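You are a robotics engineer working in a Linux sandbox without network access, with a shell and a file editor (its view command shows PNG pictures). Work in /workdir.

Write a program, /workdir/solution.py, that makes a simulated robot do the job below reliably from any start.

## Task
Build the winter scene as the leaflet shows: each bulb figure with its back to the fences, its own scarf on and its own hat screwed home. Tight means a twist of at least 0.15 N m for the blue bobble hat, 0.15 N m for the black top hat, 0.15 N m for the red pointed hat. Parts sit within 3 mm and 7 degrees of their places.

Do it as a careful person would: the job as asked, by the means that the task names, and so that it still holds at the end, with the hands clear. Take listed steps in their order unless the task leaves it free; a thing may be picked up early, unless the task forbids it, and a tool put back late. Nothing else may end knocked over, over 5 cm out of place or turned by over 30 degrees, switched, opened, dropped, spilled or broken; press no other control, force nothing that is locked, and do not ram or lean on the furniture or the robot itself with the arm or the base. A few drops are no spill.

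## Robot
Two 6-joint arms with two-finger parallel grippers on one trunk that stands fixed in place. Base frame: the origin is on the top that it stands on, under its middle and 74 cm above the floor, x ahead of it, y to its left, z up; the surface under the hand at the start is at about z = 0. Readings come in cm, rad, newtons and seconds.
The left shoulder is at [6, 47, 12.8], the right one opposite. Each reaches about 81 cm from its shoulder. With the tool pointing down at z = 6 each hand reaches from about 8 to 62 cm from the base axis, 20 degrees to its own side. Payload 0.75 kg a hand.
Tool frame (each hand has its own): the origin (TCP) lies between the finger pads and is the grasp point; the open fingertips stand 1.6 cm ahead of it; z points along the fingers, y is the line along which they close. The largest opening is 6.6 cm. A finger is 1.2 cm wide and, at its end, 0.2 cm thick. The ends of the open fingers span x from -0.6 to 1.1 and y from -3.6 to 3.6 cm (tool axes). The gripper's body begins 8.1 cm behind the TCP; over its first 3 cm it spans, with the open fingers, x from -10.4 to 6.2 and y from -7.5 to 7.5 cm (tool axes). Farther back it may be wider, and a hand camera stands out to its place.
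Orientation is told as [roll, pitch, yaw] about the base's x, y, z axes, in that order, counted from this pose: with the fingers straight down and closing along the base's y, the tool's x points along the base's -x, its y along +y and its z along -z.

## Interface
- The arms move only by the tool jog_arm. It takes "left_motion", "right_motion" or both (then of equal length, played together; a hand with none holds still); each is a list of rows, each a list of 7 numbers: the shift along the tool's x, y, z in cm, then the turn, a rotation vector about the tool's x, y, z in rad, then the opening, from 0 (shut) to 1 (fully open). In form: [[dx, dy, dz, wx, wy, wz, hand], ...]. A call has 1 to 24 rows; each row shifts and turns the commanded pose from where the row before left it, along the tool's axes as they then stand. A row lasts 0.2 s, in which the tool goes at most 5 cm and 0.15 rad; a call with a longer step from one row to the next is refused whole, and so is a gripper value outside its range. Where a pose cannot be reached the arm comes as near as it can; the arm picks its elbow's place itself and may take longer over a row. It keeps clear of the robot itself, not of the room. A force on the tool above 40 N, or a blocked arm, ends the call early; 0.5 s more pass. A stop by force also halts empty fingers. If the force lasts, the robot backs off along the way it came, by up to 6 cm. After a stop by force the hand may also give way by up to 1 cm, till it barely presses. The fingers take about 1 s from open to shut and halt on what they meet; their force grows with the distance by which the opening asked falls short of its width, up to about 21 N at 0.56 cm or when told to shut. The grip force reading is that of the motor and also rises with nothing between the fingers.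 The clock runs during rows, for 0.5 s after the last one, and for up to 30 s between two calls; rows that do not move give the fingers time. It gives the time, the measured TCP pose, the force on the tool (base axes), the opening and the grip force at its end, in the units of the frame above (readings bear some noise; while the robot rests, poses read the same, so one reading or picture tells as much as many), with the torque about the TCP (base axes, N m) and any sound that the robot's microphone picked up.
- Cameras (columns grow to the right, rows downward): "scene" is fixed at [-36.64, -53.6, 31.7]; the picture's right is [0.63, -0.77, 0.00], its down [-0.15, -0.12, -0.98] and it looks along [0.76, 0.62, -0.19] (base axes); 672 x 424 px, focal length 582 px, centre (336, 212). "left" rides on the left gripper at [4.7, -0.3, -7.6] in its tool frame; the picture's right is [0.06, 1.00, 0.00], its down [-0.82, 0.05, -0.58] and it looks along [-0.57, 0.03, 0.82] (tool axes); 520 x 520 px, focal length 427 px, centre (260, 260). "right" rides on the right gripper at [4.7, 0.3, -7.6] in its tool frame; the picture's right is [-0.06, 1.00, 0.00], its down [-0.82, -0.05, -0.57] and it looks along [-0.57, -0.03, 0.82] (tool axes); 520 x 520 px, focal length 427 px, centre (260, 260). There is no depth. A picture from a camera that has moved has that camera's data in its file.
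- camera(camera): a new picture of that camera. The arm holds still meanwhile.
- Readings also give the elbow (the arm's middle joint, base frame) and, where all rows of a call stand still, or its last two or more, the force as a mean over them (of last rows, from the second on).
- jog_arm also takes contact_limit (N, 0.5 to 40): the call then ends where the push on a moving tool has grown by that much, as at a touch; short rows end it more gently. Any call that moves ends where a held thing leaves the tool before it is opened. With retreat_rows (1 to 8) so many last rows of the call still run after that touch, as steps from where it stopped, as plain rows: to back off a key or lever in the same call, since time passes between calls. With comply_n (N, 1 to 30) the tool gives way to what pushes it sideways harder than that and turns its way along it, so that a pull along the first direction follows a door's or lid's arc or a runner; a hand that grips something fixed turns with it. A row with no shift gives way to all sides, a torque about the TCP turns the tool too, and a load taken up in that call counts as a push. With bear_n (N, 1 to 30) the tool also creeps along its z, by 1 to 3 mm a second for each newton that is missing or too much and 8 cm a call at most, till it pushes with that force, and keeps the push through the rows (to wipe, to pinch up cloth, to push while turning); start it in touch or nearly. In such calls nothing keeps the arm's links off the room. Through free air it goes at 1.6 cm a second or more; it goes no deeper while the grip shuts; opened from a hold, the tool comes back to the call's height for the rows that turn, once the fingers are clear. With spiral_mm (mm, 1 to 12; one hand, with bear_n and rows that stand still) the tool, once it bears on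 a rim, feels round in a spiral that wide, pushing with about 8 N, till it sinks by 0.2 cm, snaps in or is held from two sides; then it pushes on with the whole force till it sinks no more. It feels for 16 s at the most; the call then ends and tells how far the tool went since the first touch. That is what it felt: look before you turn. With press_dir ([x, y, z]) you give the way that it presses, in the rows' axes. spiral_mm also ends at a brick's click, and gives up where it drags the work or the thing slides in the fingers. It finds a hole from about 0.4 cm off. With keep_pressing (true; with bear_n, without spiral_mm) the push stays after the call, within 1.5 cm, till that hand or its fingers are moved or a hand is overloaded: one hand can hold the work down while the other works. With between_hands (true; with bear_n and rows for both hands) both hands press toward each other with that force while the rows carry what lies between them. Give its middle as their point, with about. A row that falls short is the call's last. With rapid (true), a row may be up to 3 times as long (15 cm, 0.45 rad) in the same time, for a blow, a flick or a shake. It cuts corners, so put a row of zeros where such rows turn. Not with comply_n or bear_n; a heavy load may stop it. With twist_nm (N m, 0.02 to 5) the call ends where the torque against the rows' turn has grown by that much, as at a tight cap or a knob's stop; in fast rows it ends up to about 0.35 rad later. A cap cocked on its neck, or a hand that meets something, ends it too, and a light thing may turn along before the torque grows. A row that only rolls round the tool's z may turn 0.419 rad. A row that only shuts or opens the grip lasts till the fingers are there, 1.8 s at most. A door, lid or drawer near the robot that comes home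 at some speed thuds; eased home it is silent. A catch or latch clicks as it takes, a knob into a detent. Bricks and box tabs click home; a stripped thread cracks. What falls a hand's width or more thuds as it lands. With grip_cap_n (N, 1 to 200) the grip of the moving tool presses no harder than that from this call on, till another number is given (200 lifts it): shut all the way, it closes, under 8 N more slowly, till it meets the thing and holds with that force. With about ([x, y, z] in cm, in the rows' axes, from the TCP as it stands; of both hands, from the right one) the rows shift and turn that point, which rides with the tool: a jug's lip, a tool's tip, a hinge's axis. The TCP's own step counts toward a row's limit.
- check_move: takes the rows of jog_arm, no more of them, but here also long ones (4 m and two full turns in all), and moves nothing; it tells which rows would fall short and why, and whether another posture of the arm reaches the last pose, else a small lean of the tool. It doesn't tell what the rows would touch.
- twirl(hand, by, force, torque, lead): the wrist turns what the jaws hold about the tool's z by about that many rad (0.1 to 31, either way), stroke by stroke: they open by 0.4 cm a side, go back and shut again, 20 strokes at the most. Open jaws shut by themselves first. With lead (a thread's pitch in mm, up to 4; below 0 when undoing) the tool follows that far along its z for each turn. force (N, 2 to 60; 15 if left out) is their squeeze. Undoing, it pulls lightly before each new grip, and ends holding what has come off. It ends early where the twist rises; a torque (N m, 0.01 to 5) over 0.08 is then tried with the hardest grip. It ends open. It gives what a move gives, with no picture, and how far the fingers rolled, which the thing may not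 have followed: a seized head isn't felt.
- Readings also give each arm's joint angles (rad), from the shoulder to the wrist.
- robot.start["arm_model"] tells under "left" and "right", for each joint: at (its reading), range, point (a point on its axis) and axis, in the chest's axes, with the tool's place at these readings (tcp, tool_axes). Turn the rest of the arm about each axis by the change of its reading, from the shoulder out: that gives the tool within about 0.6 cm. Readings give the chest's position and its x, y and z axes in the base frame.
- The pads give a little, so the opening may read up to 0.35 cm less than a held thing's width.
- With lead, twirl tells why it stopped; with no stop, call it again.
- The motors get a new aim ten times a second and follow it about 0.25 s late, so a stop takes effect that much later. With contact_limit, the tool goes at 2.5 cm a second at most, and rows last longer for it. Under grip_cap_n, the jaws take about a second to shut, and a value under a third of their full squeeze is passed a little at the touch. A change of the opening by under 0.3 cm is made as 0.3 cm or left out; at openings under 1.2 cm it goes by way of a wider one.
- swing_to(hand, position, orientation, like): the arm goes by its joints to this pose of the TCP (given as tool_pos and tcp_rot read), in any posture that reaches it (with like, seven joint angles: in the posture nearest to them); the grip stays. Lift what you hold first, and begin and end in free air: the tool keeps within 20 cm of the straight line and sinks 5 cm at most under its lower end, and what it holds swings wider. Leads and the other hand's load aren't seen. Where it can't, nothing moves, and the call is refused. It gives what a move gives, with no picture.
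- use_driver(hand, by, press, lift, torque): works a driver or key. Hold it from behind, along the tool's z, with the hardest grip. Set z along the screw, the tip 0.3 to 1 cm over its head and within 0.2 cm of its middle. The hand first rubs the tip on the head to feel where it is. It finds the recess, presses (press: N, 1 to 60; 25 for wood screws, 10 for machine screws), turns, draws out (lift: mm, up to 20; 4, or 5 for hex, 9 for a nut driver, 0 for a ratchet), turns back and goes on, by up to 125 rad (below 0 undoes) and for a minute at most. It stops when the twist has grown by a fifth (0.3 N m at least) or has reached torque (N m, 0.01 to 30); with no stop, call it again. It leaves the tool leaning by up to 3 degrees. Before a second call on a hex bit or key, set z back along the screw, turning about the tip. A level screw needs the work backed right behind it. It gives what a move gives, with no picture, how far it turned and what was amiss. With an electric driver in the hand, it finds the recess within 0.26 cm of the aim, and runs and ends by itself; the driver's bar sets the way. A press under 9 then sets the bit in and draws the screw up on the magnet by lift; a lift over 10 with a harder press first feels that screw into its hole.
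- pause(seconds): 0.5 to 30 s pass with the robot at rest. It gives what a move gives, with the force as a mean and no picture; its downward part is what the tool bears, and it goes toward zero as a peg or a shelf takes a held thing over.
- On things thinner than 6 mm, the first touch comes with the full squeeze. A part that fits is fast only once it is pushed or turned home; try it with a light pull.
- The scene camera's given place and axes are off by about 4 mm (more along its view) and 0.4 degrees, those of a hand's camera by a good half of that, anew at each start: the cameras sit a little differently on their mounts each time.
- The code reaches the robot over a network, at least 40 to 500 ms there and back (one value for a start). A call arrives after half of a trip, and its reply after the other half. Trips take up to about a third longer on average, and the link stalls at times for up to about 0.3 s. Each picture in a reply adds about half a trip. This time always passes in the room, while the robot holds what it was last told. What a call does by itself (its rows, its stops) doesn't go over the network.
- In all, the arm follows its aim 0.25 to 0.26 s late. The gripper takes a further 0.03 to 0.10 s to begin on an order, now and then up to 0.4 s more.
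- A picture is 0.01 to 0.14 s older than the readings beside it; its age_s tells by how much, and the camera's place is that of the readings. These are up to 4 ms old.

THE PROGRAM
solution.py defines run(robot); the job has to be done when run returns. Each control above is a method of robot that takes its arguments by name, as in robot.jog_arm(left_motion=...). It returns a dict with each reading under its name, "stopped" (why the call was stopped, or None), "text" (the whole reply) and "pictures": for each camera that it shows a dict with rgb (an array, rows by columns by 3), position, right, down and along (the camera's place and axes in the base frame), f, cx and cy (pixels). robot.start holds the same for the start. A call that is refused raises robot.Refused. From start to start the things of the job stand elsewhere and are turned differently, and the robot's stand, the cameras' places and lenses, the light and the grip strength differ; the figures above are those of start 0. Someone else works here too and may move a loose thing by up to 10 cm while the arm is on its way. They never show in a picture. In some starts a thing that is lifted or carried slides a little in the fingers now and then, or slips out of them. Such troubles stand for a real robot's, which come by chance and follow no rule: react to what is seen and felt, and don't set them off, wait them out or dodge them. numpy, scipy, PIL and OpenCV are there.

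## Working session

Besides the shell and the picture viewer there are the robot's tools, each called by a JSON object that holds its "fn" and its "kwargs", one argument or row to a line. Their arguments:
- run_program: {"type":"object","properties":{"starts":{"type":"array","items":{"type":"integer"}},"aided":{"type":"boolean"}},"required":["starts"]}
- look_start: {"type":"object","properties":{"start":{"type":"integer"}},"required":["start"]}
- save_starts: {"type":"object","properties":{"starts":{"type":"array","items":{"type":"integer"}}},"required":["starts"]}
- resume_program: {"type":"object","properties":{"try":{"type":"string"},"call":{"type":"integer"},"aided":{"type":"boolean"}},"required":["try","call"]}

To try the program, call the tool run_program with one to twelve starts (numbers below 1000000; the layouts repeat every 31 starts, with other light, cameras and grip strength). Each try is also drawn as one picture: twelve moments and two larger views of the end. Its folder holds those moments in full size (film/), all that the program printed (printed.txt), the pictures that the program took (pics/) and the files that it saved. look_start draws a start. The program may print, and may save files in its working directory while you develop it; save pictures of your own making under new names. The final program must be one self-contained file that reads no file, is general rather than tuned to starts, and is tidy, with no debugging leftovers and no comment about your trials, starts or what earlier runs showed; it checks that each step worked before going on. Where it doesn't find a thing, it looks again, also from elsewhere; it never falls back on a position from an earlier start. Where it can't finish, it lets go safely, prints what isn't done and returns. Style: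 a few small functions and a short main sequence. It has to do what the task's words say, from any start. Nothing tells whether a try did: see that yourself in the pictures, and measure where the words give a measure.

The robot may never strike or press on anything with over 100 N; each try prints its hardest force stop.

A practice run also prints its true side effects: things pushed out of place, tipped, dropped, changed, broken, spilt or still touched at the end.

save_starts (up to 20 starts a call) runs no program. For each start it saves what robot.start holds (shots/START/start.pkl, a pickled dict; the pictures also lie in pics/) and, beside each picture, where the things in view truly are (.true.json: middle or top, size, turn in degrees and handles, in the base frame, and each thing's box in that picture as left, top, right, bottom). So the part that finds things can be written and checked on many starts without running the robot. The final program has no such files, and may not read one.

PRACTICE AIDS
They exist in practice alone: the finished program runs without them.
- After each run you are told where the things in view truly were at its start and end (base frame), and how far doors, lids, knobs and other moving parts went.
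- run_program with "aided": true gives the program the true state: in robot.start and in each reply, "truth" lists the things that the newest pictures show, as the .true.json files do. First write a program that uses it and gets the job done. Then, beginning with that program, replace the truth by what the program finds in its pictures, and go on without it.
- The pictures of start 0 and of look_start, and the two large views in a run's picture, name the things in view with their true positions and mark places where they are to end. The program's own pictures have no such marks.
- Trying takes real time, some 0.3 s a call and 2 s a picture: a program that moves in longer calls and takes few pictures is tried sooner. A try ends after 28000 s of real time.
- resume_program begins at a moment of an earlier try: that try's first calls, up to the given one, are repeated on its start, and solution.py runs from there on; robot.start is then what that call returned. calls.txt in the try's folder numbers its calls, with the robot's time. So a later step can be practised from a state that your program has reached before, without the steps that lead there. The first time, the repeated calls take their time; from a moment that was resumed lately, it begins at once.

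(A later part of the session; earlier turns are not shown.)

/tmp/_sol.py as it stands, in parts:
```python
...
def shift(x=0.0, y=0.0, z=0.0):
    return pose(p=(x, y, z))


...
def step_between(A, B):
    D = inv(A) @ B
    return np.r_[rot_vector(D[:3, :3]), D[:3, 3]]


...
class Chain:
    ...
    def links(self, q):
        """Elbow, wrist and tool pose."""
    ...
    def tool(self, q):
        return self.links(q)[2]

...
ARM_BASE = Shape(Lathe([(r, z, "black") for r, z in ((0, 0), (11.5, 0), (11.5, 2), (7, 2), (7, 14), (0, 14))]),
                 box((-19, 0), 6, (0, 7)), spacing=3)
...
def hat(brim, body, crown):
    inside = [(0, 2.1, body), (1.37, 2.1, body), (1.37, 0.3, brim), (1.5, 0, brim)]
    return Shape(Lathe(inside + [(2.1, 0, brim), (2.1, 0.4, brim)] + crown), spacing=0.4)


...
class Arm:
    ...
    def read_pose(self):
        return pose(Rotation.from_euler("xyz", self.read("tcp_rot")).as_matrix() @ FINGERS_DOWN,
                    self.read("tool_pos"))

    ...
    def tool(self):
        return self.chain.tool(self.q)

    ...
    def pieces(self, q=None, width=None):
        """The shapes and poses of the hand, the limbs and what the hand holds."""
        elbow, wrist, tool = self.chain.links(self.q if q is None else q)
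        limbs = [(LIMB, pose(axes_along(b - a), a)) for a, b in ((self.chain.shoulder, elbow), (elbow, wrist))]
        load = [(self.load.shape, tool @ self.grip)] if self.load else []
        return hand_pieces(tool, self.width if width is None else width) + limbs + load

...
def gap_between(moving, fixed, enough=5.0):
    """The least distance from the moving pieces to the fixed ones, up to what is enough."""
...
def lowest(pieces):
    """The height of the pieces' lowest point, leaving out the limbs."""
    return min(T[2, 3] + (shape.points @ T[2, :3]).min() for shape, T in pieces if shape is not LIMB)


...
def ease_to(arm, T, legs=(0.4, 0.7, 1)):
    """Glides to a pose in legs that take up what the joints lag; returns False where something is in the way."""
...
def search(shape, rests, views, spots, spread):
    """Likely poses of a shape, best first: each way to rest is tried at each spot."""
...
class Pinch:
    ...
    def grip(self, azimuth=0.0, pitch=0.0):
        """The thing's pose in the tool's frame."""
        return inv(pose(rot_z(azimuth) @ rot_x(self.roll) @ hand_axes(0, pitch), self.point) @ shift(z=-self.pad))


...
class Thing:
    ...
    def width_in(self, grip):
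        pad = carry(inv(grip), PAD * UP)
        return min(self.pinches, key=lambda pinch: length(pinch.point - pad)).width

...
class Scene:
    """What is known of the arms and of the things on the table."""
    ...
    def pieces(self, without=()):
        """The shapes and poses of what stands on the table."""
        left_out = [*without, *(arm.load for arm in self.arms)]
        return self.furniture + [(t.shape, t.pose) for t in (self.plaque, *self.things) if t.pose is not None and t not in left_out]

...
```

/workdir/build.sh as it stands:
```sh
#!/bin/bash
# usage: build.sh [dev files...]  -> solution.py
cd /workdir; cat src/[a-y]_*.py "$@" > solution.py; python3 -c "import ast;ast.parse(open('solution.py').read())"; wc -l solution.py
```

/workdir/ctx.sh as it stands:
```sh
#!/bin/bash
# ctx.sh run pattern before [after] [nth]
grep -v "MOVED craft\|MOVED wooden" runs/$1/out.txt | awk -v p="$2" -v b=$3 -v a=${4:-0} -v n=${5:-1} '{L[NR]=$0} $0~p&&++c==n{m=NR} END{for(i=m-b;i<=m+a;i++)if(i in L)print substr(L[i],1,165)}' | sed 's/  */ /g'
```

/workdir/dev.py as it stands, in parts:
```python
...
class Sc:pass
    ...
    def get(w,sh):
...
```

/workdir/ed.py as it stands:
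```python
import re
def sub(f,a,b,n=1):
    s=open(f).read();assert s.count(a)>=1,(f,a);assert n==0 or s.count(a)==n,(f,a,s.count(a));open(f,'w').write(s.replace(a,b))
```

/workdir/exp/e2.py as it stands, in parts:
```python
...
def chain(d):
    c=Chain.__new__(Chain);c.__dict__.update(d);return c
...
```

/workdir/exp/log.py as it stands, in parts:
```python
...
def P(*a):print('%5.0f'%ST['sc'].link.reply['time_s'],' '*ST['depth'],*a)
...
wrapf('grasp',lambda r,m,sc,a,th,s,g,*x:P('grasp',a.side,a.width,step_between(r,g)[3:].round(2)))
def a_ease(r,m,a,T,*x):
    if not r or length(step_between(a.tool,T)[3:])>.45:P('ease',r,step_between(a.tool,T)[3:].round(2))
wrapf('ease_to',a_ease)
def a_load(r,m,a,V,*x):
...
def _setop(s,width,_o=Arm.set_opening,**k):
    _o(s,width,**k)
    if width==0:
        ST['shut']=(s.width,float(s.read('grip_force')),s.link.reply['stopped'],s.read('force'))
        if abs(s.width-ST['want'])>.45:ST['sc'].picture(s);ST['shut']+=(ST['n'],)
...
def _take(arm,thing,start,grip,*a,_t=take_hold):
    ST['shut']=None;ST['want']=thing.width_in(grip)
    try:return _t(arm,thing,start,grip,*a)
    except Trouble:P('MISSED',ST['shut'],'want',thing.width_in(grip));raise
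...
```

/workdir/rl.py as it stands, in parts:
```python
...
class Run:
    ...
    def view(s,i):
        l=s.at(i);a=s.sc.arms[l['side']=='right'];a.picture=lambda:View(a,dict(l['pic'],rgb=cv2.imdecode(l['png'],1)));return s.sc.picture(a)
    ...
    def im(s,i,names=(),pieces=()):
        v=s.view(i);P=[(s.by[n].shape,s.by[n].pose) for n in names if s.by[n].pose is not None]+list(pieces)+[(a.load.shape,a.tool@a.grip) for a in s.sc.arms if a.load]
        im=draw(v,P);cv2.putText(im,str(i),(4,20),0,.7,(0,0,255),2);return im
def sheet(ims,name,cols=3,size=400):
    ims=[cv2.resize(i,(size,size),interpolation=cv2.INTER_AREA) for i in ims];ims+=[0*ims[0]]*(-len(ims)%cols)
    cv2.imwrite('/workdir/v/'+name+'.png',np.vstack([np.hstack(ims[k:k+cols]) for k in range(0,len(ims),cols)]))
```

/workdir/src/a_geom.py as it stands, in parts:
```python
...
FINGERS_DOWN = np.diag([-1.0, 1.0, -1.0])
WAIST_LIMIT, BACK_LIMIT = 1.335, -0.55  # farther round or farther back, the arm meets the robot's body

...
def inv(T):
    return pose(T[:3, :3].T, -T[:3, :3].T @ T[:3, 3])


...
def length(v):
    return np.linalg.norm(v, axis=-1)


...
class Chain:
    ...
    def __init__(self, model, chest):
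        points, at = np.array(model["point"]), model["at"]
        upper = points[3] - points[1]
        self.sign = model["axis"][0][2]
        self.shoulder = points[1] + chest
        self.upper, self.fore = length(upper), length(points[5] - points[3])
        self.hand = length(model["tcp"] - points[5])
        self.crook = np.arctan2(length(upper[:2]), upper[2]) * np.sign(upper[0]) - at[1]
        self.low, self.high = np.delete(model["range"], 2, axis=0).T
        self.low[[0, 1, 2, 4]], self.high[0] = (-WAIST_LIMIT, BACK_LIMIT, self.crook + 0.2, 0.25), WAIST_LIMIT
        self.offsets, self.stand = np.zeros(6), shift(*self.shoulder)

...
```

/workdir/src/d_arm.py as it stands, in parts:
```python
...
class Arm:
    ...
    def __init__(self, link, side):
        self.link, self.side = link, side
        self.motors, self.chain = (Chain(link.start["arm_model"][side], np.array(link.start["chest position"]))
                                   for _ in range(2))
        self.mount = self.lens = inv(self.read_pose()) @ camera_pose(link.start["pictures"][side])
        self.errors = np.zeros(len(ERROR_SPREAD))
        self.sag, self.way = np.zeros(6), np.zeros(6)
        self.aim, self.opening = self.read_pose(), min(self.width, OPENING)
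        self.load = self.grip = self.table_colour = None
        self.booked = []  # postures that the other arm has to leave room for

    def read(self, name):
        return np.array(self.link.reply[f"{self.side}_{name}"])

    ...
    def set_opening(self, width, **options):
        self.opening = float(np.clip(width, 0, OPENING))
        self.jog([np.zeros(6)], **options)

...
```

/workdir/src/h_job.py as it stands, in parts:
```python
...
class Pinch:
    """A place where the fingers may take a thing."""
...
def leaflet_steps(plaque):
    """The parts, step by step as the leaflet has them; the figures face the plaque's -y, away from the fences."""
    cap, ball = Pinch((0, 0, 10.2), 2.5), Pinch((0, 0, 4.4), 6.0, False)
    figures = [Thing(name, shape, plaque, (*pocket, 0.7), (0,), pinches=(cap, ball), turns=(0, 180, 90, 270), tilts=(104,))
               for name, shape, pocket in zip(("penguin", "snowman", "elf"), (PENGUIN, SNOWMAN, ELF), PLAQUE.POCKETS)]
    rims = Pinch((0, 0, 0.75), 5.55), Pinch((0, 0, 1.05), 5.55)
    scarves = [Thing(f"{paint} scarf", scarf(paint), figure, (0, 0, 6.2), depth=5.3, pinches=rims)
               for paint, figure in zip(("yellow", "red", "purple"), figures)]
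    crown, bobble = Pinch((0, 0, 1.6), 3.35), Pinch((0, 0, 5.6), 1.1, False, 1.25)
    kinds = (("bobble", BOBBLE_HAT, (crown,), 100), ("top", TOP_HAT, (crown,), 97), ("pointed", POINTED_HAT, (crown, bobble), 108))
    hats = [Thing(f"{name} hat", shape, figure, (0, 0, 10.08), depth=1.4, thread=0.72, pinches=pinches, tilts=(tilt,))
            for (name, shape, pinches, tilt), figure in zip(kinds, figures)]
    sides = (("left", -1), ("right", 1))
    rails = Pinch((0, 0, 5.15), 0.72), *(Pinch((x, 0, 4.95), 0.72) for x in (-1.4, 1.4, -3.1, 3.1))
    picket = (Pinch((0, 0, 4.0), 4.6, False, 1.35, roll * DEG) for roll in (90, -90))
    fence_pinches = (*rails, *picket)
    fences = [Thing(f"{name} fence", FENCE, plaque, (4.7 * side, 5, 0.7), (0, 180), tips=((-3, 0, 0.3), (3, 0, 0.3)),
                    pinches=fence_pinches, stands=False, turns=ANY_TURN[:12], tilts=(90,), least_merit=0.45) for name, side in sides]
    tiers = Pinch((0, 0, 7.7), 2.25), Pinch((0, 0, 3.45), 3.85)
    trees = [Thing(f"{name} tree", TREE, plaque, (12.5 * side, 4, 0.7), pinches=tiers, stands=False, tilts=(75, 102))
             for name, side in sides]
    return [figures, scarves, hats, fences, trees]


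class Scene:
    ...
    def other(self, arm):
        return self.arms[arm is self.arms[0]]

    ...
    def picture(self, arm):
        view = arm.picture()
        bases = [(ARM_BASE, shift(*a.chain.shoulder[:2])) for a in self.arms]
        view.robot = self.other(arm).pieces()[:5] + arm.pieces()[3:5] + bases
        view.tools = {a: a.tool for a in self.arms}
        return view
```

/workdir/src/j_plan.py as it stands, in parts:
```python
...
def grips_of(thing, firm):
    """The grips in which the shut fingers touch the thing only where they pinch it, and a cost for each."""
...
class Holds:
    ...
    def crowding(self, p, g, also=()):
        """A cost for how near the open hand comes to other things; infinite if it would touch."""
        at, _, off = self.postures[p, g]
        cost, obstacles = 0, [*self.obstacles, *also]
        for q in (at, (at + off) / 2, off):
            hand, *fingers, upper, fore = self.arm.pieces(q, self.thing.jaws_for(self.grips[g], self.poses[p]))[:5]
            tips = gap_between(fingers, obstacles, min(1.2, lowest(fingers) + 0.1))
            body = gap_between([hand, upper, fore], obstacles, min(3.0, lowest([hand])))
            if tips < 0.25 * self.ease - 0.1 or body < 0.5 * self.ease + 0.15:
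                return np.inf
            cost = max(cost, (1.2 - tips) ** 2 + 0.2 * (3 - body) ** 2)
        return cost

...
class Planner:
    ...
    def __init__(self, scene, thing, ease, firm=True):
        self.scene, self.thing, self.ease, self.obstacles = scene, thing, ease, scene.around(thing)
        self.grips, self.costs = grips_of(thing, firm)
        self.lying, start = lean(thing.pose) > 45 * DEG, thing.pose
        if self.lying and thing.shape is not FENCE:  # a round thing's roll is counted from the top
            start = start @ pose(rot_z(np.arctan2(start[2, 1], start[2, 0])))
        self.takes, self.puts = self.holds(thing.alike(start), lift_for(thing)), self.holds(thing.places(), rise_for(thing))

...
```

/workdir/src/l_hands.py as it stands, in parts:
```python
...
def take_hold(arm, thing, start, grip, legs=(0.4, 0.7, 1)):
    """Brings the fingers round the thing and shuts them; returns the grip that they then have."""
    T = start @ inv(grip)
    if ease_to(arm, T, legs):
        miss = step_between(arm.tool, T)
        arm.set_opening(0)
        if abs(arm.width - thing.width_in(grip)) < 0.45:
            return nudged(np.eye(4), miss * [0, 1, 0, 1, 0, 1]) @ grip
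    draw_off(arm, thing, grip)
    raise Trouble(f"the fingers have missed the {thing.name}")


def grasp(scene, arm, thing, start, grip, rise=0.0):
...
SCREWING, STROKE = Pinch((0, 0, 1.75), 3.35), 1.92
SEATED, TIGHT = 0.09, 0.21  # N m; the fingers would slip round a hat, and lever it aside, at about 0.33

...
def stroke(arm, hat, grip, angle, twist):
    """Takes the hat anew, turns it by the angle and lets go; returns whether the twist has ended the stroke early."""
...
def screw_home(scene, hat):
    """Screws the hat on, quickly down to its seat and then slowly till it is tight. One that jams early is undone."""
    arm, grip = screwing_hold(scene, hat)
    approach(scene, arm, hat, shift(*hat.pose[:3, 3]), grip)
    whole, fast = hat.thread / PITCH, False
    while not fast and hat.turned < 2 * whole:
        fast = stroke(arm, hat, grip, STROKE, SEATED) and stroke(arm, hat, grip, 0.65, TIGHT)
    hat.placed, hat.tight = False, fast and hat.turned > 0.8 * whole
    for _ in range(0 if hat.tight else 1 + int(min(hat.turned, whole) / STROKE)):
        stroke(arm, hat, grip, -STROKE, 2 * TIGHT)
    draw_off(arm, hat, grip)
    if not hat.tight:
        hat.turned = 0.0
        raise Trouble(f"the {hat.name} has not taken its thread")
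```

```bash
cd /workdir && cut -c1-200 runs/070_start140/out.txt | grep -v final | head -50; sed -n 170,235p runs/068_start140/out.txt | cut -c1-170 | sed 's/  */ /g'
```

```text
 1561  == bobble hat 3 cpu2 real283 mem417 call674
 1570   near  [0, 1] m1.08(l0.48 s0.60 n148) Terr[-0.08 -0.19  0.18] tilt 0/0 
 1570   plan right p20 @[-0.   0.   1.6] in
 1583   last 2 m0.57(l0.26 s0.61 n75) [-0.05  0.01 -0.04] Terr[-0.12 -0.18  0.14] tilt 0/0
 1597   MISSED (3.98, 32.7, None, array([-1.7,  0.5,  2. ]), 3) want 3.35
Trying again: the fingers have missed the bobble hat.
 1602  review
 1612   plaque moved d[-0.19  0.01 -0.05] t0.0 y-2.5 Terr[-0.05  0.04  0.  ] tilt 0/0
 1631   near yellow scarf [6, 7, 8, 9] m0.89(l0.14 s0.76 n166) Terr[-0.11 -0.15 -0.04] tilt 0/4 | d[ 0.25  0.02 -0.04] t0.0 y1.4
 1631   near top hat [6, 7, 8, 9] m1.18(l0.41 s0.77 n217) Terr[-0.05 -0.06 -0.  ] tilt 0/0 | d[0.05 0.05 0.02] t0.0 y0.0
 1631   near pointed hat [6, 7, 8, 9] m1.29(l0.56 s0.73 n235) Terr[ 0.01 -0.2  -0.04] tilt 0/0 | d[-0.2   0.11  0.02] t0.0 y-0.4
 1631  == bobble hat 4 cpu8 real317 mem417 call705
 1646   near  [10, 11] m1.11(l0.47 s0.63 n158) Terr[-0.08 -0.17  0.15] tilt 0/0 
 1646   plan right p20 @[-0.   0.   1.6] in
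 1658   last 12 m0.74(l0.33 s0.70 n86) [ 0.07  0.03 -0.03] Terr[-0.01 -0.14  0.12] tilt 0/0
 1664   grasp right 3.47 [0.05 0.   0.21]
 1700   base s0.57 n52 d[ 0.07  0.07 -0.01] t0.0 y0.0
 1700   load [14, 15, 16] s0.63 n138 d[-0.   -0.1   0.17] t0.8 y-0.0 Tmm[ 0.5 -0.6  0.7] tilt 1/1
 1713   lineup 14s d[-0.06 -0.05  0.14] t0.9 y0.1
 1727   home d[-0.13 -0.03  0.08] t0.6 y-0.3 [ 7.  10.9  3.9] 3.47
 1734  == bobble hat 5 cpu11 real365 mem417 call750
 1751   near  [17, 18] m0.98(l0.44 s0.58 n139) Terr[-0.04 -0.05 -0.03] tilt 0/0 | d[-0.03 -0.01  0.02] t0.0 y0.0
 1766   last 19 m0.70(l0.33 s0.67 n84) [-0.03  0.01 -0.02] Terr[-0.07 -0.01 -0.07] tilt 0/0
 1854   ease True [-0.23 -0.07 -0.38]
 1880   turned 1.09 of 1.92 -> 12.6 left True [' w3.31 tq0.09', '! w3.35 tq-0.07']
 1896   turned 0.23 of 0.65 -> 12.8 left True ['! w3.35 tq-0.07', '! w3.46 tq-0.13']
 1902  == bobble hat 6 cpu13 real447 mem417 call817
 1914   near  [20, 21] m0.98(l0.46 s0.57 n137) Terr[-0.    0.02 -0.03] tilt 0/0 | d[0.17 0.17 0.04] t0.0 y-2.0
 1914  review
 1936   near bobble hat [23, 24, 25, 26] m1.19(l0.52 s0.67 n235) Terr[-0.09 -0.04 -0.  ] tilt 0/0 | d[-0.02  0.19  0.06] t0.0 y-2.9
 1936   near top hat [23, 24, 25, 26] m1.21(l0.42 s0.79 n193) Terr[-0.04 -0.02  0.01] tilt 0/0 | d[ 0.05 -0.11  0.03] t0.0 y-0.0
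 1936   near pointed hat [23, 24, 25, 26] m1.29(l0.57 s0.72 n248) Terr[-0.1  -0.22 -0.09] tilt 0/0 | d[-0.07  0.13 -0.03] t0.0 y0.8
 1948  VERDICT ['left fence 29.98 t0 y57', 'right fence 32.90 t0 y57', 'left tree 27.30 t0 y0', 'right tree 41.06 t0 y0'] cpu16 real464
 1793 == bobble hat 5 cpu138 real1225 mem417 call775
 1811 near [154, 155] m1.05(l0.45 s0.62 n145) Terr[-0.05 -0.07 -0.08] tilt 0/0 | d[ 0.04 0.01 -0.03] t0.1 y0.0
 1826 last 156 m0.68(l0.34 s0.64 n81) [-0.02 0.04 -0.01] Terr[-0.08 -0.07 -0.05] tilt 0/0
 1835 ease True [-0.21 -0.11 -0.46]
Trying again: the fingers have missed the bobble hat.
 1850 review
 1856 !!MOVED penguin bulb [39.1, 3.9, 6.5] -147.0 0 -> [40.2, 4.0, 6.7] -148.0 12
 1856 !!MOVED yellow scarf ring [39.0, 3.9, 7.4] -160.0 3 -> [40.4, 4.1, 7.6] -164.0 14
 1875 near bobble hat [158, 159, 160, 161] m0.94(l0.43 s0.60 n128) Terr[ 0. -0.09 -0.07] tilt 14/12 | d[ 1.1 -1.61 0.14] t14.2 y-0.1
 1875 near top hat [158, 159, 160, 161] m1.22(l0.43 s0.79 n216) Terr[-0.07 -0.07 -0.02] tilt 0/0 | d[0.08 0.02 0.01] t0.0 y0.2
 1875 near pointed hat [158, 159, 160, 161] m1.25(l0.56 s0.70 n228) Terr[-0.01 -0.21 -0.06] tilt 0/0 | d[-0.17 0.14 -0.01] t0.0 y2.3
 1875 == bobble hat 6 cpu143 real1265 mem417 call808
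 1888 near [162, 163] m0.34(l0.21 s0.30 n65) Terr[-0.54 -0.2 -0.6 ] tilt 0/12 
 1893 near [162, 163, 164] m1.13(l0.48 s0.65 n200) Terr[-0.07 -0.04 -0.02] tilt 11/12 
 1893 retrieve
 1901 near [165, 166] m0.66(l0.02 s0.64 n161) face Terr[-0.04 -0.05 -0.07] tilt 12/12 yaw-1 | d[ 0.16 -0.03 0.32] t12.1 y-1.0
 1901 find penguin [165, 166] m0.54(l0.01 s0.57 n138) face Terr[-0.09 -0.01 -0.03] tilt 10/12 yaw-0
 1911 near [165, 166, 167] m0.73(l0.13 s0.60 n194) face Terr[-0.04 -0.01 -0.02] tilt 12/12 yaw2 | d[ 0.1 -0.09 0.36] t12.0 y1.5
 1911 find penguin [165, 166, 167] m0.37(l0.00 s0.40 n136) face Terr[-0.24 0.11 0.15] tilt 10/12 yaw4
 1916 near [165, 166, 167, 168] m0.78(l0.14 s0.64 n282) face Terr[-0.04 -0.01 -0.03] tilt 12/12 yaw1 | d[ 0.13 -0.08 0.36] t12.1 y0.7
 1916 find penguin [165, 166, 167, 168] m0.59(l0.05 s0.54 n253) Terr[-0.33 0.21 0. ] tilt 10/12 yaw-34
 1916 bring_back
 1916 == penguin 3 cpu152 real1298 mem417 call824
 1928 near [169, 170] m0.69(l0.15 s0.54 n249) face Terr[0.27 0.06 1.46] tilt 12/12 yaw-0 | d[ 0.18 -0.09 0.32] t12.4 y-0.5
 1932 near [169, 170, 171] m0.72(l0.15 s0.57 n396) face Terr[0.28 0.05 1.48] tilt 12/12 yaw-1 | d[ 0.17 -0.03 0.33] t12.2 y-1.1
 1936 near [169, 170, 171, 172] m0.70(l0.16 s0.54 n496) face Terr[0.28 0.06 1.5 ] tilt 13/12 yaw-1 | d[ 0.19 -0.08 0.36] t12.6 y-1.4
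 1936 plan left p20 @[ 0. -0. 11.7] in
 1950 last 173 m0.42(l0.05 s0.61 n91) [-0.1 0.02 -0.03] Terr[0.18 0.08 1.46] tilt 13/12 yaw-1
 1957 grasp left 3.38 [-0.07 0.13 -0.05]
 1964 !!MOVED yellow scarf ring [40.4, 4.1, 7.6] -164.0 14 -> [40.4, 4.0, 9.7] -163.0 14
 1964 !!MOVED blue bobble hat [41.6, 4.2, 13.2] 83.0 12 -> [41.5, 4.2, 15.3] 82.0 12
 1977 !!MOVED yellow scarf ring [40.4, 4.0, 9.7] -163.0 14 -> [39.5, 3.9, 9.9] -162.0 2
 1977 !!MOVED blue bobble hat [41.5, 4.2, 15.3] 82.0 12 -> [39.3, 4.0, 15.5] 83.0 2
 1984 base s0.92 n142 d[-0.02 -0.05 0.01] t0.0 y-0.2
 1984 load [175, 176, 177] s0.52 n250 d[-0.26 0.5 0.22] t1.1 y1.5 Tmm[ 1.2 2.4 17.1] tilt 1/2 yaw1
 1999 lineup 15s d[0.01 0.05 0.05] t0.4 y-0.3
 2013 home d[0.05 0.33 0.16] t1.4 y-0.5 [ 0.2 -0.7 3.8] 3.35
 2020 == penguin 4 cpu161 real1367 mem417 call872
 2023 !!MOVED yellow scarf ring [39.5, 3.9, 9.9] -162.0 2 -> [39.1, 3.9, 7.4] -165.0 2
 2023 !!MOVED blue bobble hat [39.3, 4.0, 15.5] 83.0 2 -> [39.1, 3.9, 13.1] 80.0 0
 2029 near [178, 179] m0.66(l0.09 s0.57 n241) face Terr[-0.02 -0.14 1.57] tilt 0/0 yaw-0 | d[0.11 0.11 0.04] t0.0 y-1.2
 2033 near [178, 179, 180] m0.63(l0.08 s0.56 n327) face Terr[-0.02 -0.13 1.58] tilt 0/0 yaw-1 | d[0.11 0.1 0.05] t0.0 y-1.5
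 2040 near [178, 179, 180, 181] m0.71(l0.13 s0.59 n485) face Terr[-0. -0.1 1.6] tilt 0/0 yaw-1 | d[0.08 0.09 0.08] t0.0 y-2.2
 2040 review
 2060 near top hat [183, 184, 185, 186] m1.32(l0.49 s0.84 n208) Terr[-0.07 0. -0.02] tilt 0/0 | d[ 0.07 0.01 -0.01] t0.0 y0.0
 2060 near pointed hat [183, 184, 185, 186] m1.32(l0.55 s0.77 n266) Terr[-0.04 -0.06 -0.1 ] tilt 0/0 | d[-0.11 0.1 -0.05] t0.0 y-0.0
 2060 == yellow scarf 3 cpu167 real1395 mem417 call891
 2070 near [187, 188] m0.72(l0.20 s0.71 n112) Terr[ 0.08 -0.06 -0.09] tilt 0/2 | d[-0.02 0.1 -0.1 ] t0.0 y0.0
 2079 near [187, 188, 189] m0.90(l0.18 s0.72 n172) Terr[ 0.09 -0.06 -0.08] tilt 0/2 | d[-0.03 0.1 -0.09] t0.0 y0.6
 2079 == bobble hat 7 cpu169 real1404 mem417 call898
 2088 near [190, 191] m0.95(l0.48 s0.53 n131) Terr[ 0. -0.09 0.04] tilt 0/0 | d[0.07 0.08 0.07] t0.0 y0.0
 2099 last 192 m0.61(l0.26 s0.66 n81) [-0.06 -0.08 -0.04] Terr[-0.04 -0.07 -0.07] tilt 0/0
 2210 turned 0.82 of 1.92 -> 12.3 left True [' w3.33 tq0.14', '! w3.33 tq-0.12']
 2216 ease True [-0.05 0.05 -0.63]
Trying again: the fingers have missed the bobble hat.
 2238 review
 2244 !!MOVED penguin bulb [39.1, 3.9, 6.5] -149.0 0 -> [40.2, 3.9, 6.7] -147.0 12
 2244 !!MOVED yellow scarf ring [39.1, 3.9, 7.4] -165.0 2 -> [40.5, 3.9, 7.7] -163.0 16
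 2260 near bobble hat [194, 195, 196, 197] m1.06(l0.50 s0.63 n132) Terr[-0.05 -0.06 -0.01] tilt 13/12 | d[-1.19 1.4 0.18] t12.9 y-6.8
 2260 near top hat [194, 195, 196, 197] m1.23(l0.47 s0.76 n214) Terr[-0.07 0.01 -0.01] tilt 0/0 | d[0.06 0.01 0.01] t0.0 y-0.0
 2260 near pointed hat [194, 195, 196, 197] m1.21(l0.58 s0.63 n221) Terr[-0.02 -0.18 -0.07] tilt 0/0 | d[-0.21 0.17 -0.02] t0.0 y0.9
 2260 == bobble hat 8 cpu173 real1503 mem417 call973
 2270 near [198, 199] m1.16(l0.50 s0.68 n143) Terr[-0.03 -0.06 0.01] tilt 12/12 | d[-1.55 1.11 0.2 ] t11.8 y-1.0
 2270 retrieve
 2280 near [200, 201] m0.29(l0.05 s0.47 n77) Terr[ 0.02 -0.14 -0.4 ] tilt 8/12 yaw9 | d[-0.85 -0.06 -0.1 ] t7.7 y10.0
 2280 find penguin [200, 201] m0.04(l-0.07 s0.26 n63) Terr[-0.5 -2.39 -3.95] tilt 106/12 yaw163
```

```bash
cd /workdir && python3 -c "
from rl import *
r=Run('070_start140')
sheet([r.im(i,['bobble hat']) for i in (2,3)],'a',2,520)"; sed -n 1,200p src/e_view.py | head -5 >/dev/null
```

```text
(no output)
```

View /workdir/v/a.png

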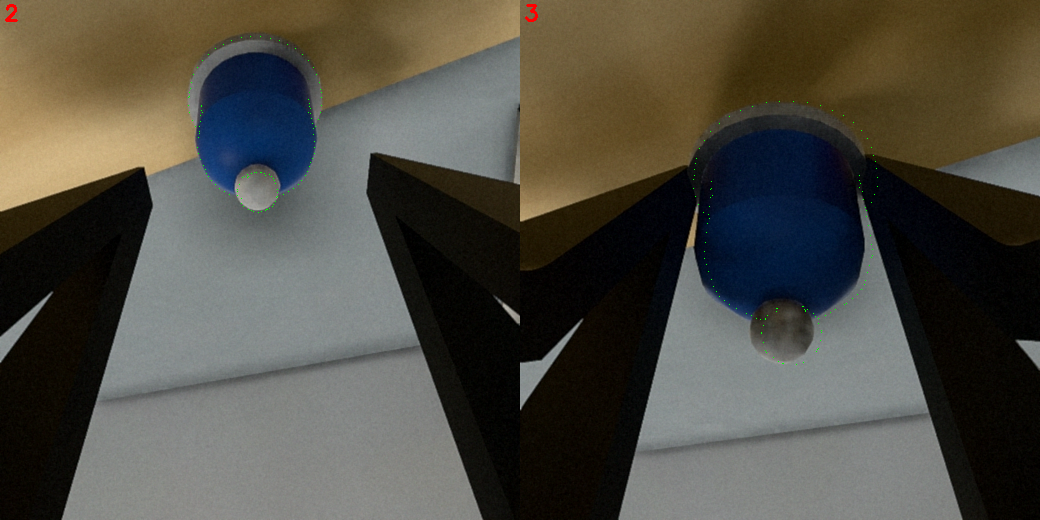

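```bash
cd /workdir && ./ctx.sh 068_start132 "slipped off the bobble" 8 2; sed -n 200,212p runs/068_start132/out.txt | cut -c1-330| sed 's/  */ /g'; grep -h "of 0.65" runs/06[2-8]*/out.txt | sed 's/  */ /g' | awk '{print $3,$7,$9,$(NF-1),$NF}' | sort -n | awk '{printf "%s; ",$0}' | cut -c1-3000
```

```text
 975 load [104, 105, 106] s0.56 n122 d[-0.07 -0.17 -0.08] t0.7 y-0.0 Tmm[0.3 0.1 0.2] tilt 0/0
 990 lineup 16s d[ 0.02 -0.05 -0.07] t0.1 y-0.0
 1002 home d[0.14 0.03 0.01] t0.5 y-0.1 [ 1.2 4.3 13.1] 3.34
 1008 == bobble hat 2 cpu118 real838 mem417 call481
 1017 near [107, 108] m1.02(l0.53 s0.55 n135) Terr[0.01 0.03 0.07] tilt 0/0 | d[ 0.05 -0.02 0.13] t0.6 y-0.8
 1030 last 109 m0.70(l0.29 s0.71 n87) [0.01 0.09 0.03] Terr[-0.06 0.12 -0.04] tilt 1/0
 1142 turned 1.01 of 1.92 -> 12.5 right True [' w3.34 tq0.12', '! w3.34 tq-0.11']
 1157 !! stopped in row 22 (right hand): the held thing left the tool; [] [(array([ 1.2 , 0.45, 1.29, -0.06, 1.43, -0.41]), array([24., -3., 13.]), array([-0.7
Trying again: the fingers have slipped off the bobble hat.
 1166 review
 1172 !!MOVED penguin bulb [23.4, -2.8, 6.5] 20.0 0 -> [23.4, -1.8, 6.7] 19.0 11
 2062 home d[-0.28 -0.32 -0.05] t1.0 y0.5 [-0.1 -2.7 11.4] 2.27
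 2068 == left tree 2 cpu179 real1459 mem417 call984
 2080 near [174, 175] m0.89(l0.24 s0.65 n180) Terr[0.01 0.08 0.02] tilt 0/0 | d[-0.01 0. 0.03] t0.0 y-2.6
 2080 find left tree [174, 175] m0.88(l0.24 s0.64 n179) Terr[0.01 0.08 0.03] tilt 0/0
 2080 == right tree 1 cpu181 real1468 mem417 call990
 2090 near [176, 177] m1.07(l0.37 s0.70 n244) Terr[ 0.25 0.07 -0.02] tilt 99/99 
 2090 plan left p60 @[-0. 0. 3.4] in
 2101 !! [" row 11 (row 11: the arm would meet the robot's body; short by 0.4 cm and 0.052 rad)"] [(array([ 1.17, -0.41, 2.73, -0.89, 1.24, -1.42]), array([24., 42., 9.]), array([-1.4, -1.6, 2.7]))] advance
 2106 !! [" row 1 (row 1: the arm would meet the robot's body; short by 1.2 cm and 0.122 rad)"] [(array([ 1.17, -0.41, 2.73, -0.89, 1.24, -1.42]), array([24., 42., 9.]), array([-0.2, -1.8, 1.6]))] advance
Trying again: the left arm finds no way.
 2115 review
 2141 near bobble hat [179, 180, 181, 182] m1.29(l0.57 s0.71 n253) Terr[0.01 0.11 0.01] tilt 0/0 | d[-0.02 0.03 0.08] t0.0 y1.0
 2141 near top hat [179, 180, 181, 182] m1.22(l0.41 s0.81 n252) Terr[-0.05 0.05 0.01] tilt 0/0 | d[-0.01 -0.05 0.04] t0.0 y7.0
0.06 13.2 True w3.34 tq0.08']; 0.06 13.2 True w3.37 tq-0.04']; 0.12 13.3 True w3.46 tq0.08']; 0.16 12.7 True w3.46 tq0.07']; 0.19 12.7 True w3.48 tq-0.08']; 0.20 12.8 True w3.38 tq0.06']; 0.21 12.9 True w3.34 tq-0.01']; 0.21 12.9 True w3.35 tq-0.12']; 0.24 12.7 True w3.37 tq0.13']; 0.25 13.1 True w3.42 tq-0.06']; 0.26 12.8 True w3.35 tq0.14']; 0.28 12.6 True w3.33 tq0.03']; 0.28 12.8 True w3.34 tq-0.10']; 0.28 12.9 True w3.36 tq0.02']; 0.28 13.0 True w3.39 tq-0.06']; 0.31 12.6 True w3.34 tq-0.06']; 0.31 12.9 True w3.43 tq-0.10']; 0.31 13.2 True w3.36 tq-0.01']; 0.32 12.7 True w3.36 tq0.01']; 0.32 13.2 True w3.35 tq-0.05']; 0.33 12.9 True w3.38 tq-0.09']; 0.34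 12.7 True w3.35 tq-0.07']; 0.35 12.8 True w3.33 tq-0.07']; 0.38 12.7 True w3.34 tq-0.08']; 0.41 12.8 True w3.42 tq-0.06']; 0.42 12.7 True w3.31 tq0.12']; 0.42 12.8 True w3.33 tq-0.10']; 0.45 12.9 True w3.33 tq-0.08']; 0.49 12.9 True w3.40 tq0.02']; 0.51 13.0 True w3.33 tq-0.05']; 0.58 12.9 True w3.33 tq-0.03']; 0.63 13.1 False w3.35 tq0.36']; 0.65 13.1 False w3.33 tq0.28']; 
```

```bash
cd /workdir && ls; grep -h "robot's body" runs/0[4-7]*/out.txt | sed -E 's/.*short by ([0-9.]+) cm.*\[\(array\((\[[^]]*\])\), array\((\[[^]]*\])\).*/\1 \2 \3/' | sed 's/  */ /g' | sort | uniq | head -40; python3 -c "
from rl import *
r=Run('068_start132')
for a in r.sc.arms:print(a.chain.low,a.chain.high,a.chain.crook,a.chain.upper,a.chain.fore,a.chain.hand,a.chain.shoulder,a.chain.sign)"; cat exp/peek.py
```

```text
_c.py
_e.py
_p1.py
_q1.py
_r1.py
_t.py
build.sh
cal
ctx.sh
data
dev.py
ed.py
exp
keep_grip
mont.py
old
pics
rep.sh
rl.py
runs
shots
solution.py
src
start0
tab.py
tab2.py
v
0.3 [ 1.18, -0.45, 2.74, -0.91, 1.33, -1.67] [24., 44., 10.]
0.3 [-1.14, -0.39, 2.05, 0.19, 2.06, -2.05] [14., 57., 24.]
0.4 [ 1.17, -0.41, 2.73, -0.89, 1.24, -1.42] [24., 42., 9.]
0.4 [-1.14, -0.38, 2.04, 0.19, 2.06, -2.04] [14., 57., 24.]
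0.5 [ 1.16, -0.45, 2.74, -0.91, 1.32, -1.68] [24., 44., 10.]
0.5 [ 1.17, -0.46, 2.74, -0.9 , 1.33, -1.67] [24., 44., 11.]
0.6 [-1.14, -0.34, 1.91, 1.85, 2.17, -1.18] [27., 53., 47.]
0.6 [-1.14, -0.36, 2.06, 0.19, 2.05, -2.02] [14., 57., 23.]
0.9 [-1.13, -0.39, 1.86, 1.83, 2.13, -1.29] [ 27., -51., 49.]
1.1 [-1.14, -0.45, 1.24, 2.1 , 2.07, -0.59] [20., 41., 62.]
1.2 [ 1.17, -0.41, 2.73, -0.89, 1.24, -1.42] [24., 42., 9.]
1.2 [-1.13, -0.5 , 1.71, 0.28, 2.09, -2.81] [17., 59., 34.]
1.2 [-1.14, -0.39, 2.04, 0.19, 2.06, -2.05] [14., 57., 24.]
1.3 [-1.14, -0.33, 2.18, 0.44, 1.68, -2.17] [21., 60., 18.]
2.6 [ 1.15, -0.44, 2.74, -0.92, 1.29, -1.67] [24., 43., 10.]
2.6 [ 1.19, -0.43, 2.74, -0.9 , 1.32, -1.63] [24., 43., 10.]
2.8 [ 1.19, -0.43, 2.74, -0.91, 1.32, -1.63] [24., 43., 10.]
3.0 [ 1.15, -0.44, 2.74, -0.92, 1.29, -1.67] [24., 43., 10.]
3.3 [ 1.18, -0.45, 2.75, -0.91, 1.32, -1.66] [24., 44., 10.]
3.4 [ 1.16, -0.45, 2.74, -0.91, 1.32, -1.68] [24., 44., 10.]
3.4 [ 1.17, -0.46, 2.74, -0.9 , 1.33, -1.67] [24., 44., 10.]
[-1.33 -0.55  0.4  -3.05  0.25 -3.05] [1.33 1.22 3.11 3.05 2.2  3.05] 0.19599983715734648 30.59256282170554 29.99690984084861 19.97423089883563 [ 5.99 47.   12.8 ] -1.0
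[-1.33 -0.55  0.4  -3.05  0.25 -3.05] [1.33 1.22 3.11 3.05 2.2  3.05] 0.19596092159659817 30.590760042862616 29.999108320081778 19.97553253357717 [  5.99 -47.    12.8 ] 1.0
def run(robot):
    def show(tag,r):
        c=robot.camera(camera='right')
        print(tag,r['right_grip_width'],r['right_tool_pos'],r['right_force'],[(t['centre'],t['tilt']) for t in c['truth'] if any(w in t['name'] for w in('pointed',))])
    def jog(w,n=1,d=(0,0,0,0,0,0),**k):
        r=robot.jog_arm(right_motion=[[*d,w/6.6]]*n,**k);show((w,n,d),r)
    show('start',robot.start)
    for step in PLAN:jog(*step)
```

```bash
cd /workdir && cat > exp/corner.py <<'EOF'
import re,sys
def run(robot):
    sc=Scene(robot);out=open('out.txt','w')
    for arm in sc.arms:
      for q2 in (1.4,2.7):
        res=[]
        for q0 in (-1.33,-1.25,-1.15,-1.1,-1.05,-0.95,-.8,-.5,0,.5,.8,.95,1.05,1.1,1.15,1.25,1.33):
            Q=[arm.q+(np.array([q0,.2,q2 if q2<2 else 2.2,0,1.0,0])-arm.q)*s for s in (.25,.5,.75,1)]+[np.array([q0,b,q2 if b<0 else min(q2,2.2),0,1.0 if q2<2 else .4,0]) for b in np.arange(.1,-.8,-.05)]
            T=[arm.read_pose()]+[arm.motors.tool(q) for q in Q];S=[step_between(a,b) for a,b in zip(T,T[1:])]
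            try:
                r=robot.check_move(**{arm.side+'_motion':[[*map(float,s[3:]),*map(float,s[:3]),1] for s in S]})
                m=re.search(r'row (\d+): ([^;]*)',r['text']);res.append('%.2f:%s'%(q0,'%.2f%s'%(Q[int(m[1])-1][1],'' if 'body' in m[2] else '('+m[2]+')') if m else 'ok'))
            except robot.Refused as e:res.append('%.2f:R'%q0)
        print(arm.side,q2,*res,file=out)
    print(r['text'][-500:],file=out);out.close()
EOF
./build.sh exp/corner.py
```

```text
2184 solution.py
```

{"fn": "run_program", "kwargs": {
  "starts": [0],
  "aided": true
}}

```text
start 0: the program ran to its end; ended at 23 s after 68 calls; force stops 0; side effects: none; picture: runs/071_start0/film.png
truly, at the start (base frame, cm): pale blue plaque middle [26.8, 6.3, 0.9], turned -8.0 degrees; penguin bulb middle [44.4, 37.1, 6.6], turned -89.0 degrees; yellow scarf ring middle [31.0, -30.3, 2.0], turned 90.0 degrees; snowman bulb middle [44.5, 29.6, 6.6], turned 1.0 degrees; red scarf ring middle [31.0, -14.7, 2.0], turned 90.0 degrees; elf bulb middle [44.3, 44.6, 6.6], turned -89.0 degrees; purple scarf ring middle [31.0, -22.5, 2.0], turned 90.0 degrees; wooden fir tree middle [35.2, 49.6, 4.9], turned 1.0 degrees; craft stick fence middle [28.4, 42.9, 4.0], turned -89.0 degrees; wooden fir tree middle [35.5, 29.0, 5.7], turned 91.0 degrees; craft stick fence middle [28.5, 30.9, 4.0], turned -89.0 degrees; blue bobble hat middle [48.2, -17.1, 3.1], turned -9.0 degrees; black top hat middle [23.2, -10.2, 2.2], turned 83.0 degrees; red pointed hat middle [42.3, -12.0, 2.2], turned 80.0 degrees; figure board middle [37.4, 37.1, 1.2], turned -89.0 degrees; hat board middle [37.0, -22.5, 0.8], turned -90.0 degrees
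truly, at the end (base frame, cm): pale blue plaque middle [26.8, 6.3, 0.9], turned -8.0 degrees; penguin bulb middle [44.4, 37.1, 6.6], turned -89.0 degrees; yellow scarf ring middle [31.0, -30.3, 2.0], turned 90.0 degrees; snowman bulb middle [44.5, 29.6, 6.6], turned 1.0 degrees; red scarf ring middle [31.0, -14.7, 2.0], turned 90.0 degrees; elf bulb middle [44.3, 44.6, 6.6], turned -89.0 degrees; purple scarf ring middle [31.0, -22.5, 2.0], turned 90.0 degrees; wooden fir tree middle [35.2, 49.6, 4.9], turned 1.0 degrees; craft stick fence middle [28.4, 42.9, 4.0], turned -89.0 degrees; wooden fir tree middle [35.5, 29.0, 5.7], turned 91.0 degrees; craft stick fence middle [28.5, 30.9, 4.0], turned -89.0 degrees; blue bobble hat middle [48.2, -17.1, 3.1], turned -9.0 degrees; black top hat middle [23.2, -10.2, 2.2], turned 83.0 degrees; red pointed hat middle [42.3, -12.0, 2.2], turned 80.0 degrees; figure board middle [37.4, 37.1, 1.2], turned -89.0 degrees; hat board middle [37.0, -22.5, 0.8], turned -90.0 degrees
```

```bash
cd /workdir && cat runs/071_start0/out.txt; ./build.sh src/z_main.py
```

```text
left 1.4 -1.33:0.20 -1.25:0.20 -1.15:0.20 -1.10:-0.50 -1.05:-0.65 -0.95:-0.75 -0.80:ok -0.50:ok 0.00:ok 0.50:ok 0.80:ok 0.95:ok 1.05:ok 1.10:-0.75 1.15:-0.75 1.25:-0.70 1.33:-0.05
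left 2.7 -1.33:0.20 -1.25:0.20 -1.15:0.10 -1.10:ok -1.05:ok -0.95:ok -0.80:ok -0.50:ok 0.00:ok 0.50:ok 0.80:ok 0.95:ok 1.05:ok 1.10:ok 1.15:ok 1.25:ok 1.33:ok
right 1.4 -1.33:0.20 -1.25:0.20 -1.15:0.20 -1.10:-0.40 -1.05:-0.60 -0.95:-0.70 -0.80:-0.75 -0.50:ok 0.00:ok 0.50:ok 0.80:ok 0.95:ok 1.05:ok 1.10:ok 1.15:-0.75 1.25:-0.75 1.33:-0.05
right 2.7 -1.33:0.20 -1.25:0.20 -1.15:0.10 -1.10:ok -1.05:ok -0.95:ok -0.80:ok -0.50:ok 0.00:ok 0.50:ok 0.80:ok 0.95:ok 1.05:ok 1.10:ok 1.15:ok 1.25:ok 1.33:ok
every row is in reach
2294 solution.py
```

```bash
cd /workdir && cat > _s.py <<'EOF'
from rl import *
r=Run('068_start132');a=r.sc.arms[0]
for q in ([1.17,-0.41,2.73,-0.89,1.24,-1.42],[1.18,-0.45,2.74,-0.91,1.33,-1.67],[1.15,-0.44,2.74,-0.92,1.29,-1.67]):
    q=np.array(q);e,w,T=a.motors.links(q);P=a.pieces(q,5.6)
    print(e.round(1),w.round(1),T[:3,3].round(1),T[:3,0].round(2),T[:3,2].round(2),'base',gap_between(P[:3],[(ARM_BASE,shift(6,47))],20),'upper',gap_between(P[:3],P[3:4],20),'fore',gap_between(P[4:5],[(ARM_BASE,shift(6,47))],20))
EOF
python3 _s.py; python3 -c "
from rl import *
r=Run('068_start132')
import glob;print(len(r.log))"; ls runs/068_start132/film | head -20
```

```text
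[ 3.5 53.  42.7] [12.  32.8 22.3] [24.2 41.6  9.1] [ 0.76 -0.11  0.64] [ 0.61  0.44 -0.66] base 0.47999998927116394 upper 3.3140486547534325 fore 7.8027340791975535
[ 3.1 54.1 42.4] [11.7 33.2 22.6] [24.2 43.  10.6] [ 0.78 -0.33  0.54] [ 0.63  0.49 -0.61] base -1.8399999141693115 upper 0.9895453453063965 fore 7.513303895764127
[ 3.  53.7 42.5] [12.1 33.3 22.5] [24.6 42.9 10.1] [ 0.78 -0.32  0.54] [ 0.62  0.48 -0.62] base -1.6399999856948853 upper 1.2799999713897705 fore 7.5086888244949135
218
00_0s.png
01_57s.png
02_129s.png
03_236s.png
04_368s.png
05_578s.png
06_875s.png
07_1078s.png
08_1327s.png
09_1637s.png
10_2125s.png
11_2509s.png
```

```bash
cd /workdir && cp -r src old/src_1110 && cat > _e.py <<'EOF'
from ed import sub
sub('src/a_geom.py',"WAIST_LIMIT, BACK_LIMIT = 1.335, -0.55  # farther round or farther back, the arm meets the robot's body",
 "OUTWARD_LIMIT, INWARD_LIMIT, BACK_LIMIT = -1.09, 1.335, -0.55  # farther round or back, the arm meets the robot's body")
sub('src/a_geom.py',"(-WAIST_LIMIT, BACK_LIMIT, self.crook + 0.2, 0.25), WAIST_LIMIT","(OUTWARD_LIMIT, BACK_LIMIT, self.crook + 0.2, 0.25), INWARD_LIMIT")
sub('src/d_arm.py',"""        self.mount = self.lens =""","""        self.foot = ARM_BASE, shift(*self.chain.shoulder[:2])
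        self.mount = self.lens =""")
sub('src/h_job.py',"""        bases = [(ARM_BASE, shift(*a.chain.shoulder[:2])) for a in self.arms]
        view.robot = self.other(arm).pieces()[:5] + arm.pieces()[3:5] + bases
""","""        view.robot = self.other(arm).pieces()[:5] + arm.pieces()[3:5] + [a.foot for a in self.arms]
""")
sub('src/j_plan.py',"""            body = gap_between([hand, upper, fore], obstacles, min(3.0, lowest([hand])))
""","""            body = gap_between([hand, upper, fore], obstacles, min(lowest([hand]), gap_between([hand], [self.arm.foot], 3.7) - 0.7))
""")
sub('src/j_plan.py',"""        self.grips, self.costs = grips_of(thing, firm)
""","""        self.grips, self.costs = grips_of(thing, firm)
        variety = 0.4 * max(thing.troubles - 1, 0)  # after repeated trouble, other grips get a chance
        self.costs += np.random.default_rng(thing.troubles).normal(0, variety, len(self.costs))
""")
sub('src/l_hands.py','''    T = start @ inv(grip)
    if ease_to(arm, T, legs):
        miss = step_between(arm.tool, T)
        arm.set_opening(0)
''','''    T = start @ inv(grip)
    arrived = ease_to(arm, T, legs)
    for _ in range(4):
        miss = step_between(arm.tool, T)
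        if arrived and (miss[5] < -0.2 or length(miss[3:]) > 0.35):
            arrived = ease_to(arm, T, (1,))
    if arrived:
        miss = step_between(arm.tool, T)
        arm.set_opening(0)
''')
sub('src/l_hands.py',"""        fast = stroke(arm, hat, grip, STROKE, SEATED) and stroke(arm, hat, grip, 0.65, TIGHT)
""","""        fast = stroke(arm, hat, grip, STROKE, SEATED) and any(stroke(arm, hat, grip, 0.42, twist) for twist in (TIGHT, TIGHT, ENOUGH))
""")
sub('src/l_hands.py',"SEATED, TIGHT = 0.09, 0.21  # N m; the fingers would slip round a hat, and lever it aside, at about 0.33",
 "SEATED, ENOUGH, TIGHT = 0.09, 0.17, 0.21  # N m; not far above, the fingers slip round a hat and lever it aside")
sub('src/h_job.py',"crown, bobble = Pinch((0, 0, 1.6), 3.35)","crown, bobble = Pinch((0, 0, 1.75), 3.35)")
EOF
python3 _e.py; grep -n "ARM_BASE\|SCREWING" src/*; python3 - <<'EOF'
s=open('/workdir/exp/log.py').read()
s=s.replace("        ST['shut']=(s.width,","        P('shut',ST.get('ease_n'),ST.get('ease_miss'),round(s.width-ST['want'],2)) if ST.get('ease_n',0)>1 else 0\n        ST['shut']=(s.width,")
s=s.replace("ST['shut']=None;","ST['shut']=None;ST['ease_n']=0;ST['ease_miss']=[];")
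s=s.replace("def a_ease(r,m,a,T,*x):\n","def a_ease(r,m,a,T,*x):\n    ST['ease_n']=ST.get('ease_n',0)+1;ST.setdefault('ease_miss',[]).append(str(step_between(a.tool,T)[3:].round(2)))\n")
open('/workdir/exp/log.py','w').write(s)
EOF
cat _p1.py
```

```text
src/c_models.py:15:ARM_BASE = Shape(Lathe([(r, z, "black") for r, z in ((0, 0), (11.5, 0), (11.5, 2), (7, 2), (7, 14), (0, 14))]),
src/d_arm.py:29:        self.foot = ARM_BASE, shift(*self.chain.shoulder[:2])
src/l_hands.py:203:SCREWING, STROKE = Pinch((0, 0, 1.75), 3.35), 1.92
src/l_hands.py:212:        grips = [SCREWING.grip(outward + share * STROKE) for share in (0.5, 0.25, 0, -0.25, -0.5)]
src/l_hands.py:232:    if arm.width < 0.8 * SCREWING.width:
from dev import *
seed=int(sys.argv[2]) if len(sys.argv)>2 else 0
for n in eval(sys.argv[1]):
    sc=truth_scene(n,seed);out=[];t0=time.time()
    s0=plaque_slack(sc,sc.plaque.pose);T=better_plaque_pose(sc)
    if T is not None:out.append('plaque %.2f>%.2f by %s %.0f'%(s0,plaque_slack(sc,T),(T-sc.plaque.pose)[:2,3].round(1),wrap(heading(T)-heading(sc.plaque.pose))/DEG));sc.plaque.pose=T
    elif s0<.085:out.append('PLAQUE STUCK %.2f'%s0)
    for step in sc.steps:
        for th in step*2:
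            if th.placed:continue
            if th.pose is None:th.pose=th.places()[0];th.placed=True;continue
            s=''
            try:
                for k in range(4):
                    t=time.time();M=plan_moves(sc,th)
                    for m in M:
                        th.pose=m.end;p=carry(inv(m.grip),PAD*UP)
                        s+=' %s%.0f'%(m.arm.side[0],180-lean(m.grip)/DEG)+('@%.1f,%.1f'%(p[0],p[2]) if length(p-th.pinches[0].point)>.1 else '')+('' if m.last else '>%s%s'%('L'*int(lean(m.end)>1),m.end[:3,3].round()))
                    s+=' (%.0fs)'%(time.time()-t) if time.time()-t>3 else ''
                    if m.last:th.pose=th.pose@shift(z=-th.thread);th.placed=True;break
                if k or len(M)>1 or lean(m.grip)<135*DEG:out.append(th.name+s)
            except Trouble as e:out.append(th.name+s+' FAIL(%.0fs)'%(time.time()-t))
    print(n,' | '.join(out),'%.0fs'%(time.time()-t0),flush=True)
```

```bash
cd /workdir && cat > _e.py <<'EOF'
from ed import sub
sub('src/l_hands.py',"SCREWING, STROKE = Pinch((0, 0, 1.75), 3.35), 1.92","STROKE = 1.92")
sub('src/l_hands.py',"SCREWING.grip(","hat.pinches[0].grip(")
sub('src/l_hands.py',"0.8 * SCREWING.width","0.8 * hat.width_in(grip)")
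EOF
python3 _e.py; ./build.sh src/z_main.py; nproc; (for k in 0 1 2 3; do python3 _p1.py "range($k,31,4)" > /tmp/p$k.txt 2>&1 & done; wait; cat /tmp/p[0-3].txt | sort -n | cut -c1-230)
```

```text
2301 solution.py
2
0 plaque 0.03>0.12 by [3.7 1.5] 0 | pointed hat r70 8s
1 plaque 0.01>0.10 by [3.8 1.3] 0 | pointed hat r70 9s
2 plaque -0.00>0.09 by [ 3.9 -1.2] 0 | pointed hat r70 6s
3 plaque 0.00>0.11 by [3.7 1.6] 0 | pointed hat r110>L[19. -4.  2.] r60 9s
4 elf l90>[56. 46.  0.] (4s) l0 | pointed hat r70 9s
5 pointed hat r70 6s
6 plaque -0.20>0.13 by [-1.7 -1.1] 0 | pointed hat r70 6s
7 bobble hat r50 | pointed hat r80 8s
8 plaque 0.08>0.12 by [ 1.8 -0.4] 0 | pointed hat r60 7s
9 plaque 0.03>0.12 by [3.8 1.3] 0 8s
10 pointed hat r110>L[19. -4.  2.] r60 8s
11 pointed hat l70 7s
12 yellow scarf r50@-0.0,1.1 | bobble hat r50 | pointed hat r60 | right tree l90@0.0,3.5>[35.  0. 29.] r0 (5s) 11s
13 pointed hat r60 7s
14 penguin l100>L[58. 37.  4.] (9s) l80>[52. 44.  0.] l0 | elf l80>[52. 46.  0.] l0 | yellow scarf r50@-0.0,1.1 | top hat r50 | pointed hat r80 16s
15 pointed hat r70 5s
16 pointed hat r70 | left fence l60@-3.1,5.0>[35.  0. 29.] r0 | right tree l50@-0.0,3.5>[35.  0. 29.] r20 (6s) 15s
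17 pointed hat r70 7s
18 purple scarf l50@-0.0,1.1 | pointed hat FAIL(3s) | pointed hat FAIL(3s) 12s
19 yellow scarf r0@0.0,1.1>[18. -8.  0.] (4s) l20@0.0,1.1 | bobble hat r50 | pointed hat r70 10s
20 plaque 0.06>0.12 by [2.5 0.7] 0 | pointed hat r100>L[18. -4.  2.] r60 6s
21 pointed hat l70 5s
22 plaque 0.07>0.12 by [2.1 0.3] 0 | snowman l120>L[37. 25.  4.] (5s) l70>[39. 21.  0.] l0 | pointed hat r80 11s
23 elf l80>[18.  0.  0.] r10 | pointed hat r60 | right tree l60 9s
24 plaque 0.07>0.12 by [2.4 0.5] 0 | pointed hat r110>L[18. -8.  2.] r60 | left tree l110@0.0,3.5>L[27.  0. 29.] r30 7s
25 pointed hat r90 4s
26 pointed hat r80>L[14.  1.  2.] l70 7s
27 yellow scarf r0@0.0,1.1>[19. -7.  0.] (5s) l10@0.0,1.1 | pointed hat r90 10s
28 plaque 0.05>0.12 by [2.8 1.5] 0 | pointed hat r60 4s
29 pointed hat r70 4s
30 pointed hat r80 | right tree l80 5s
```

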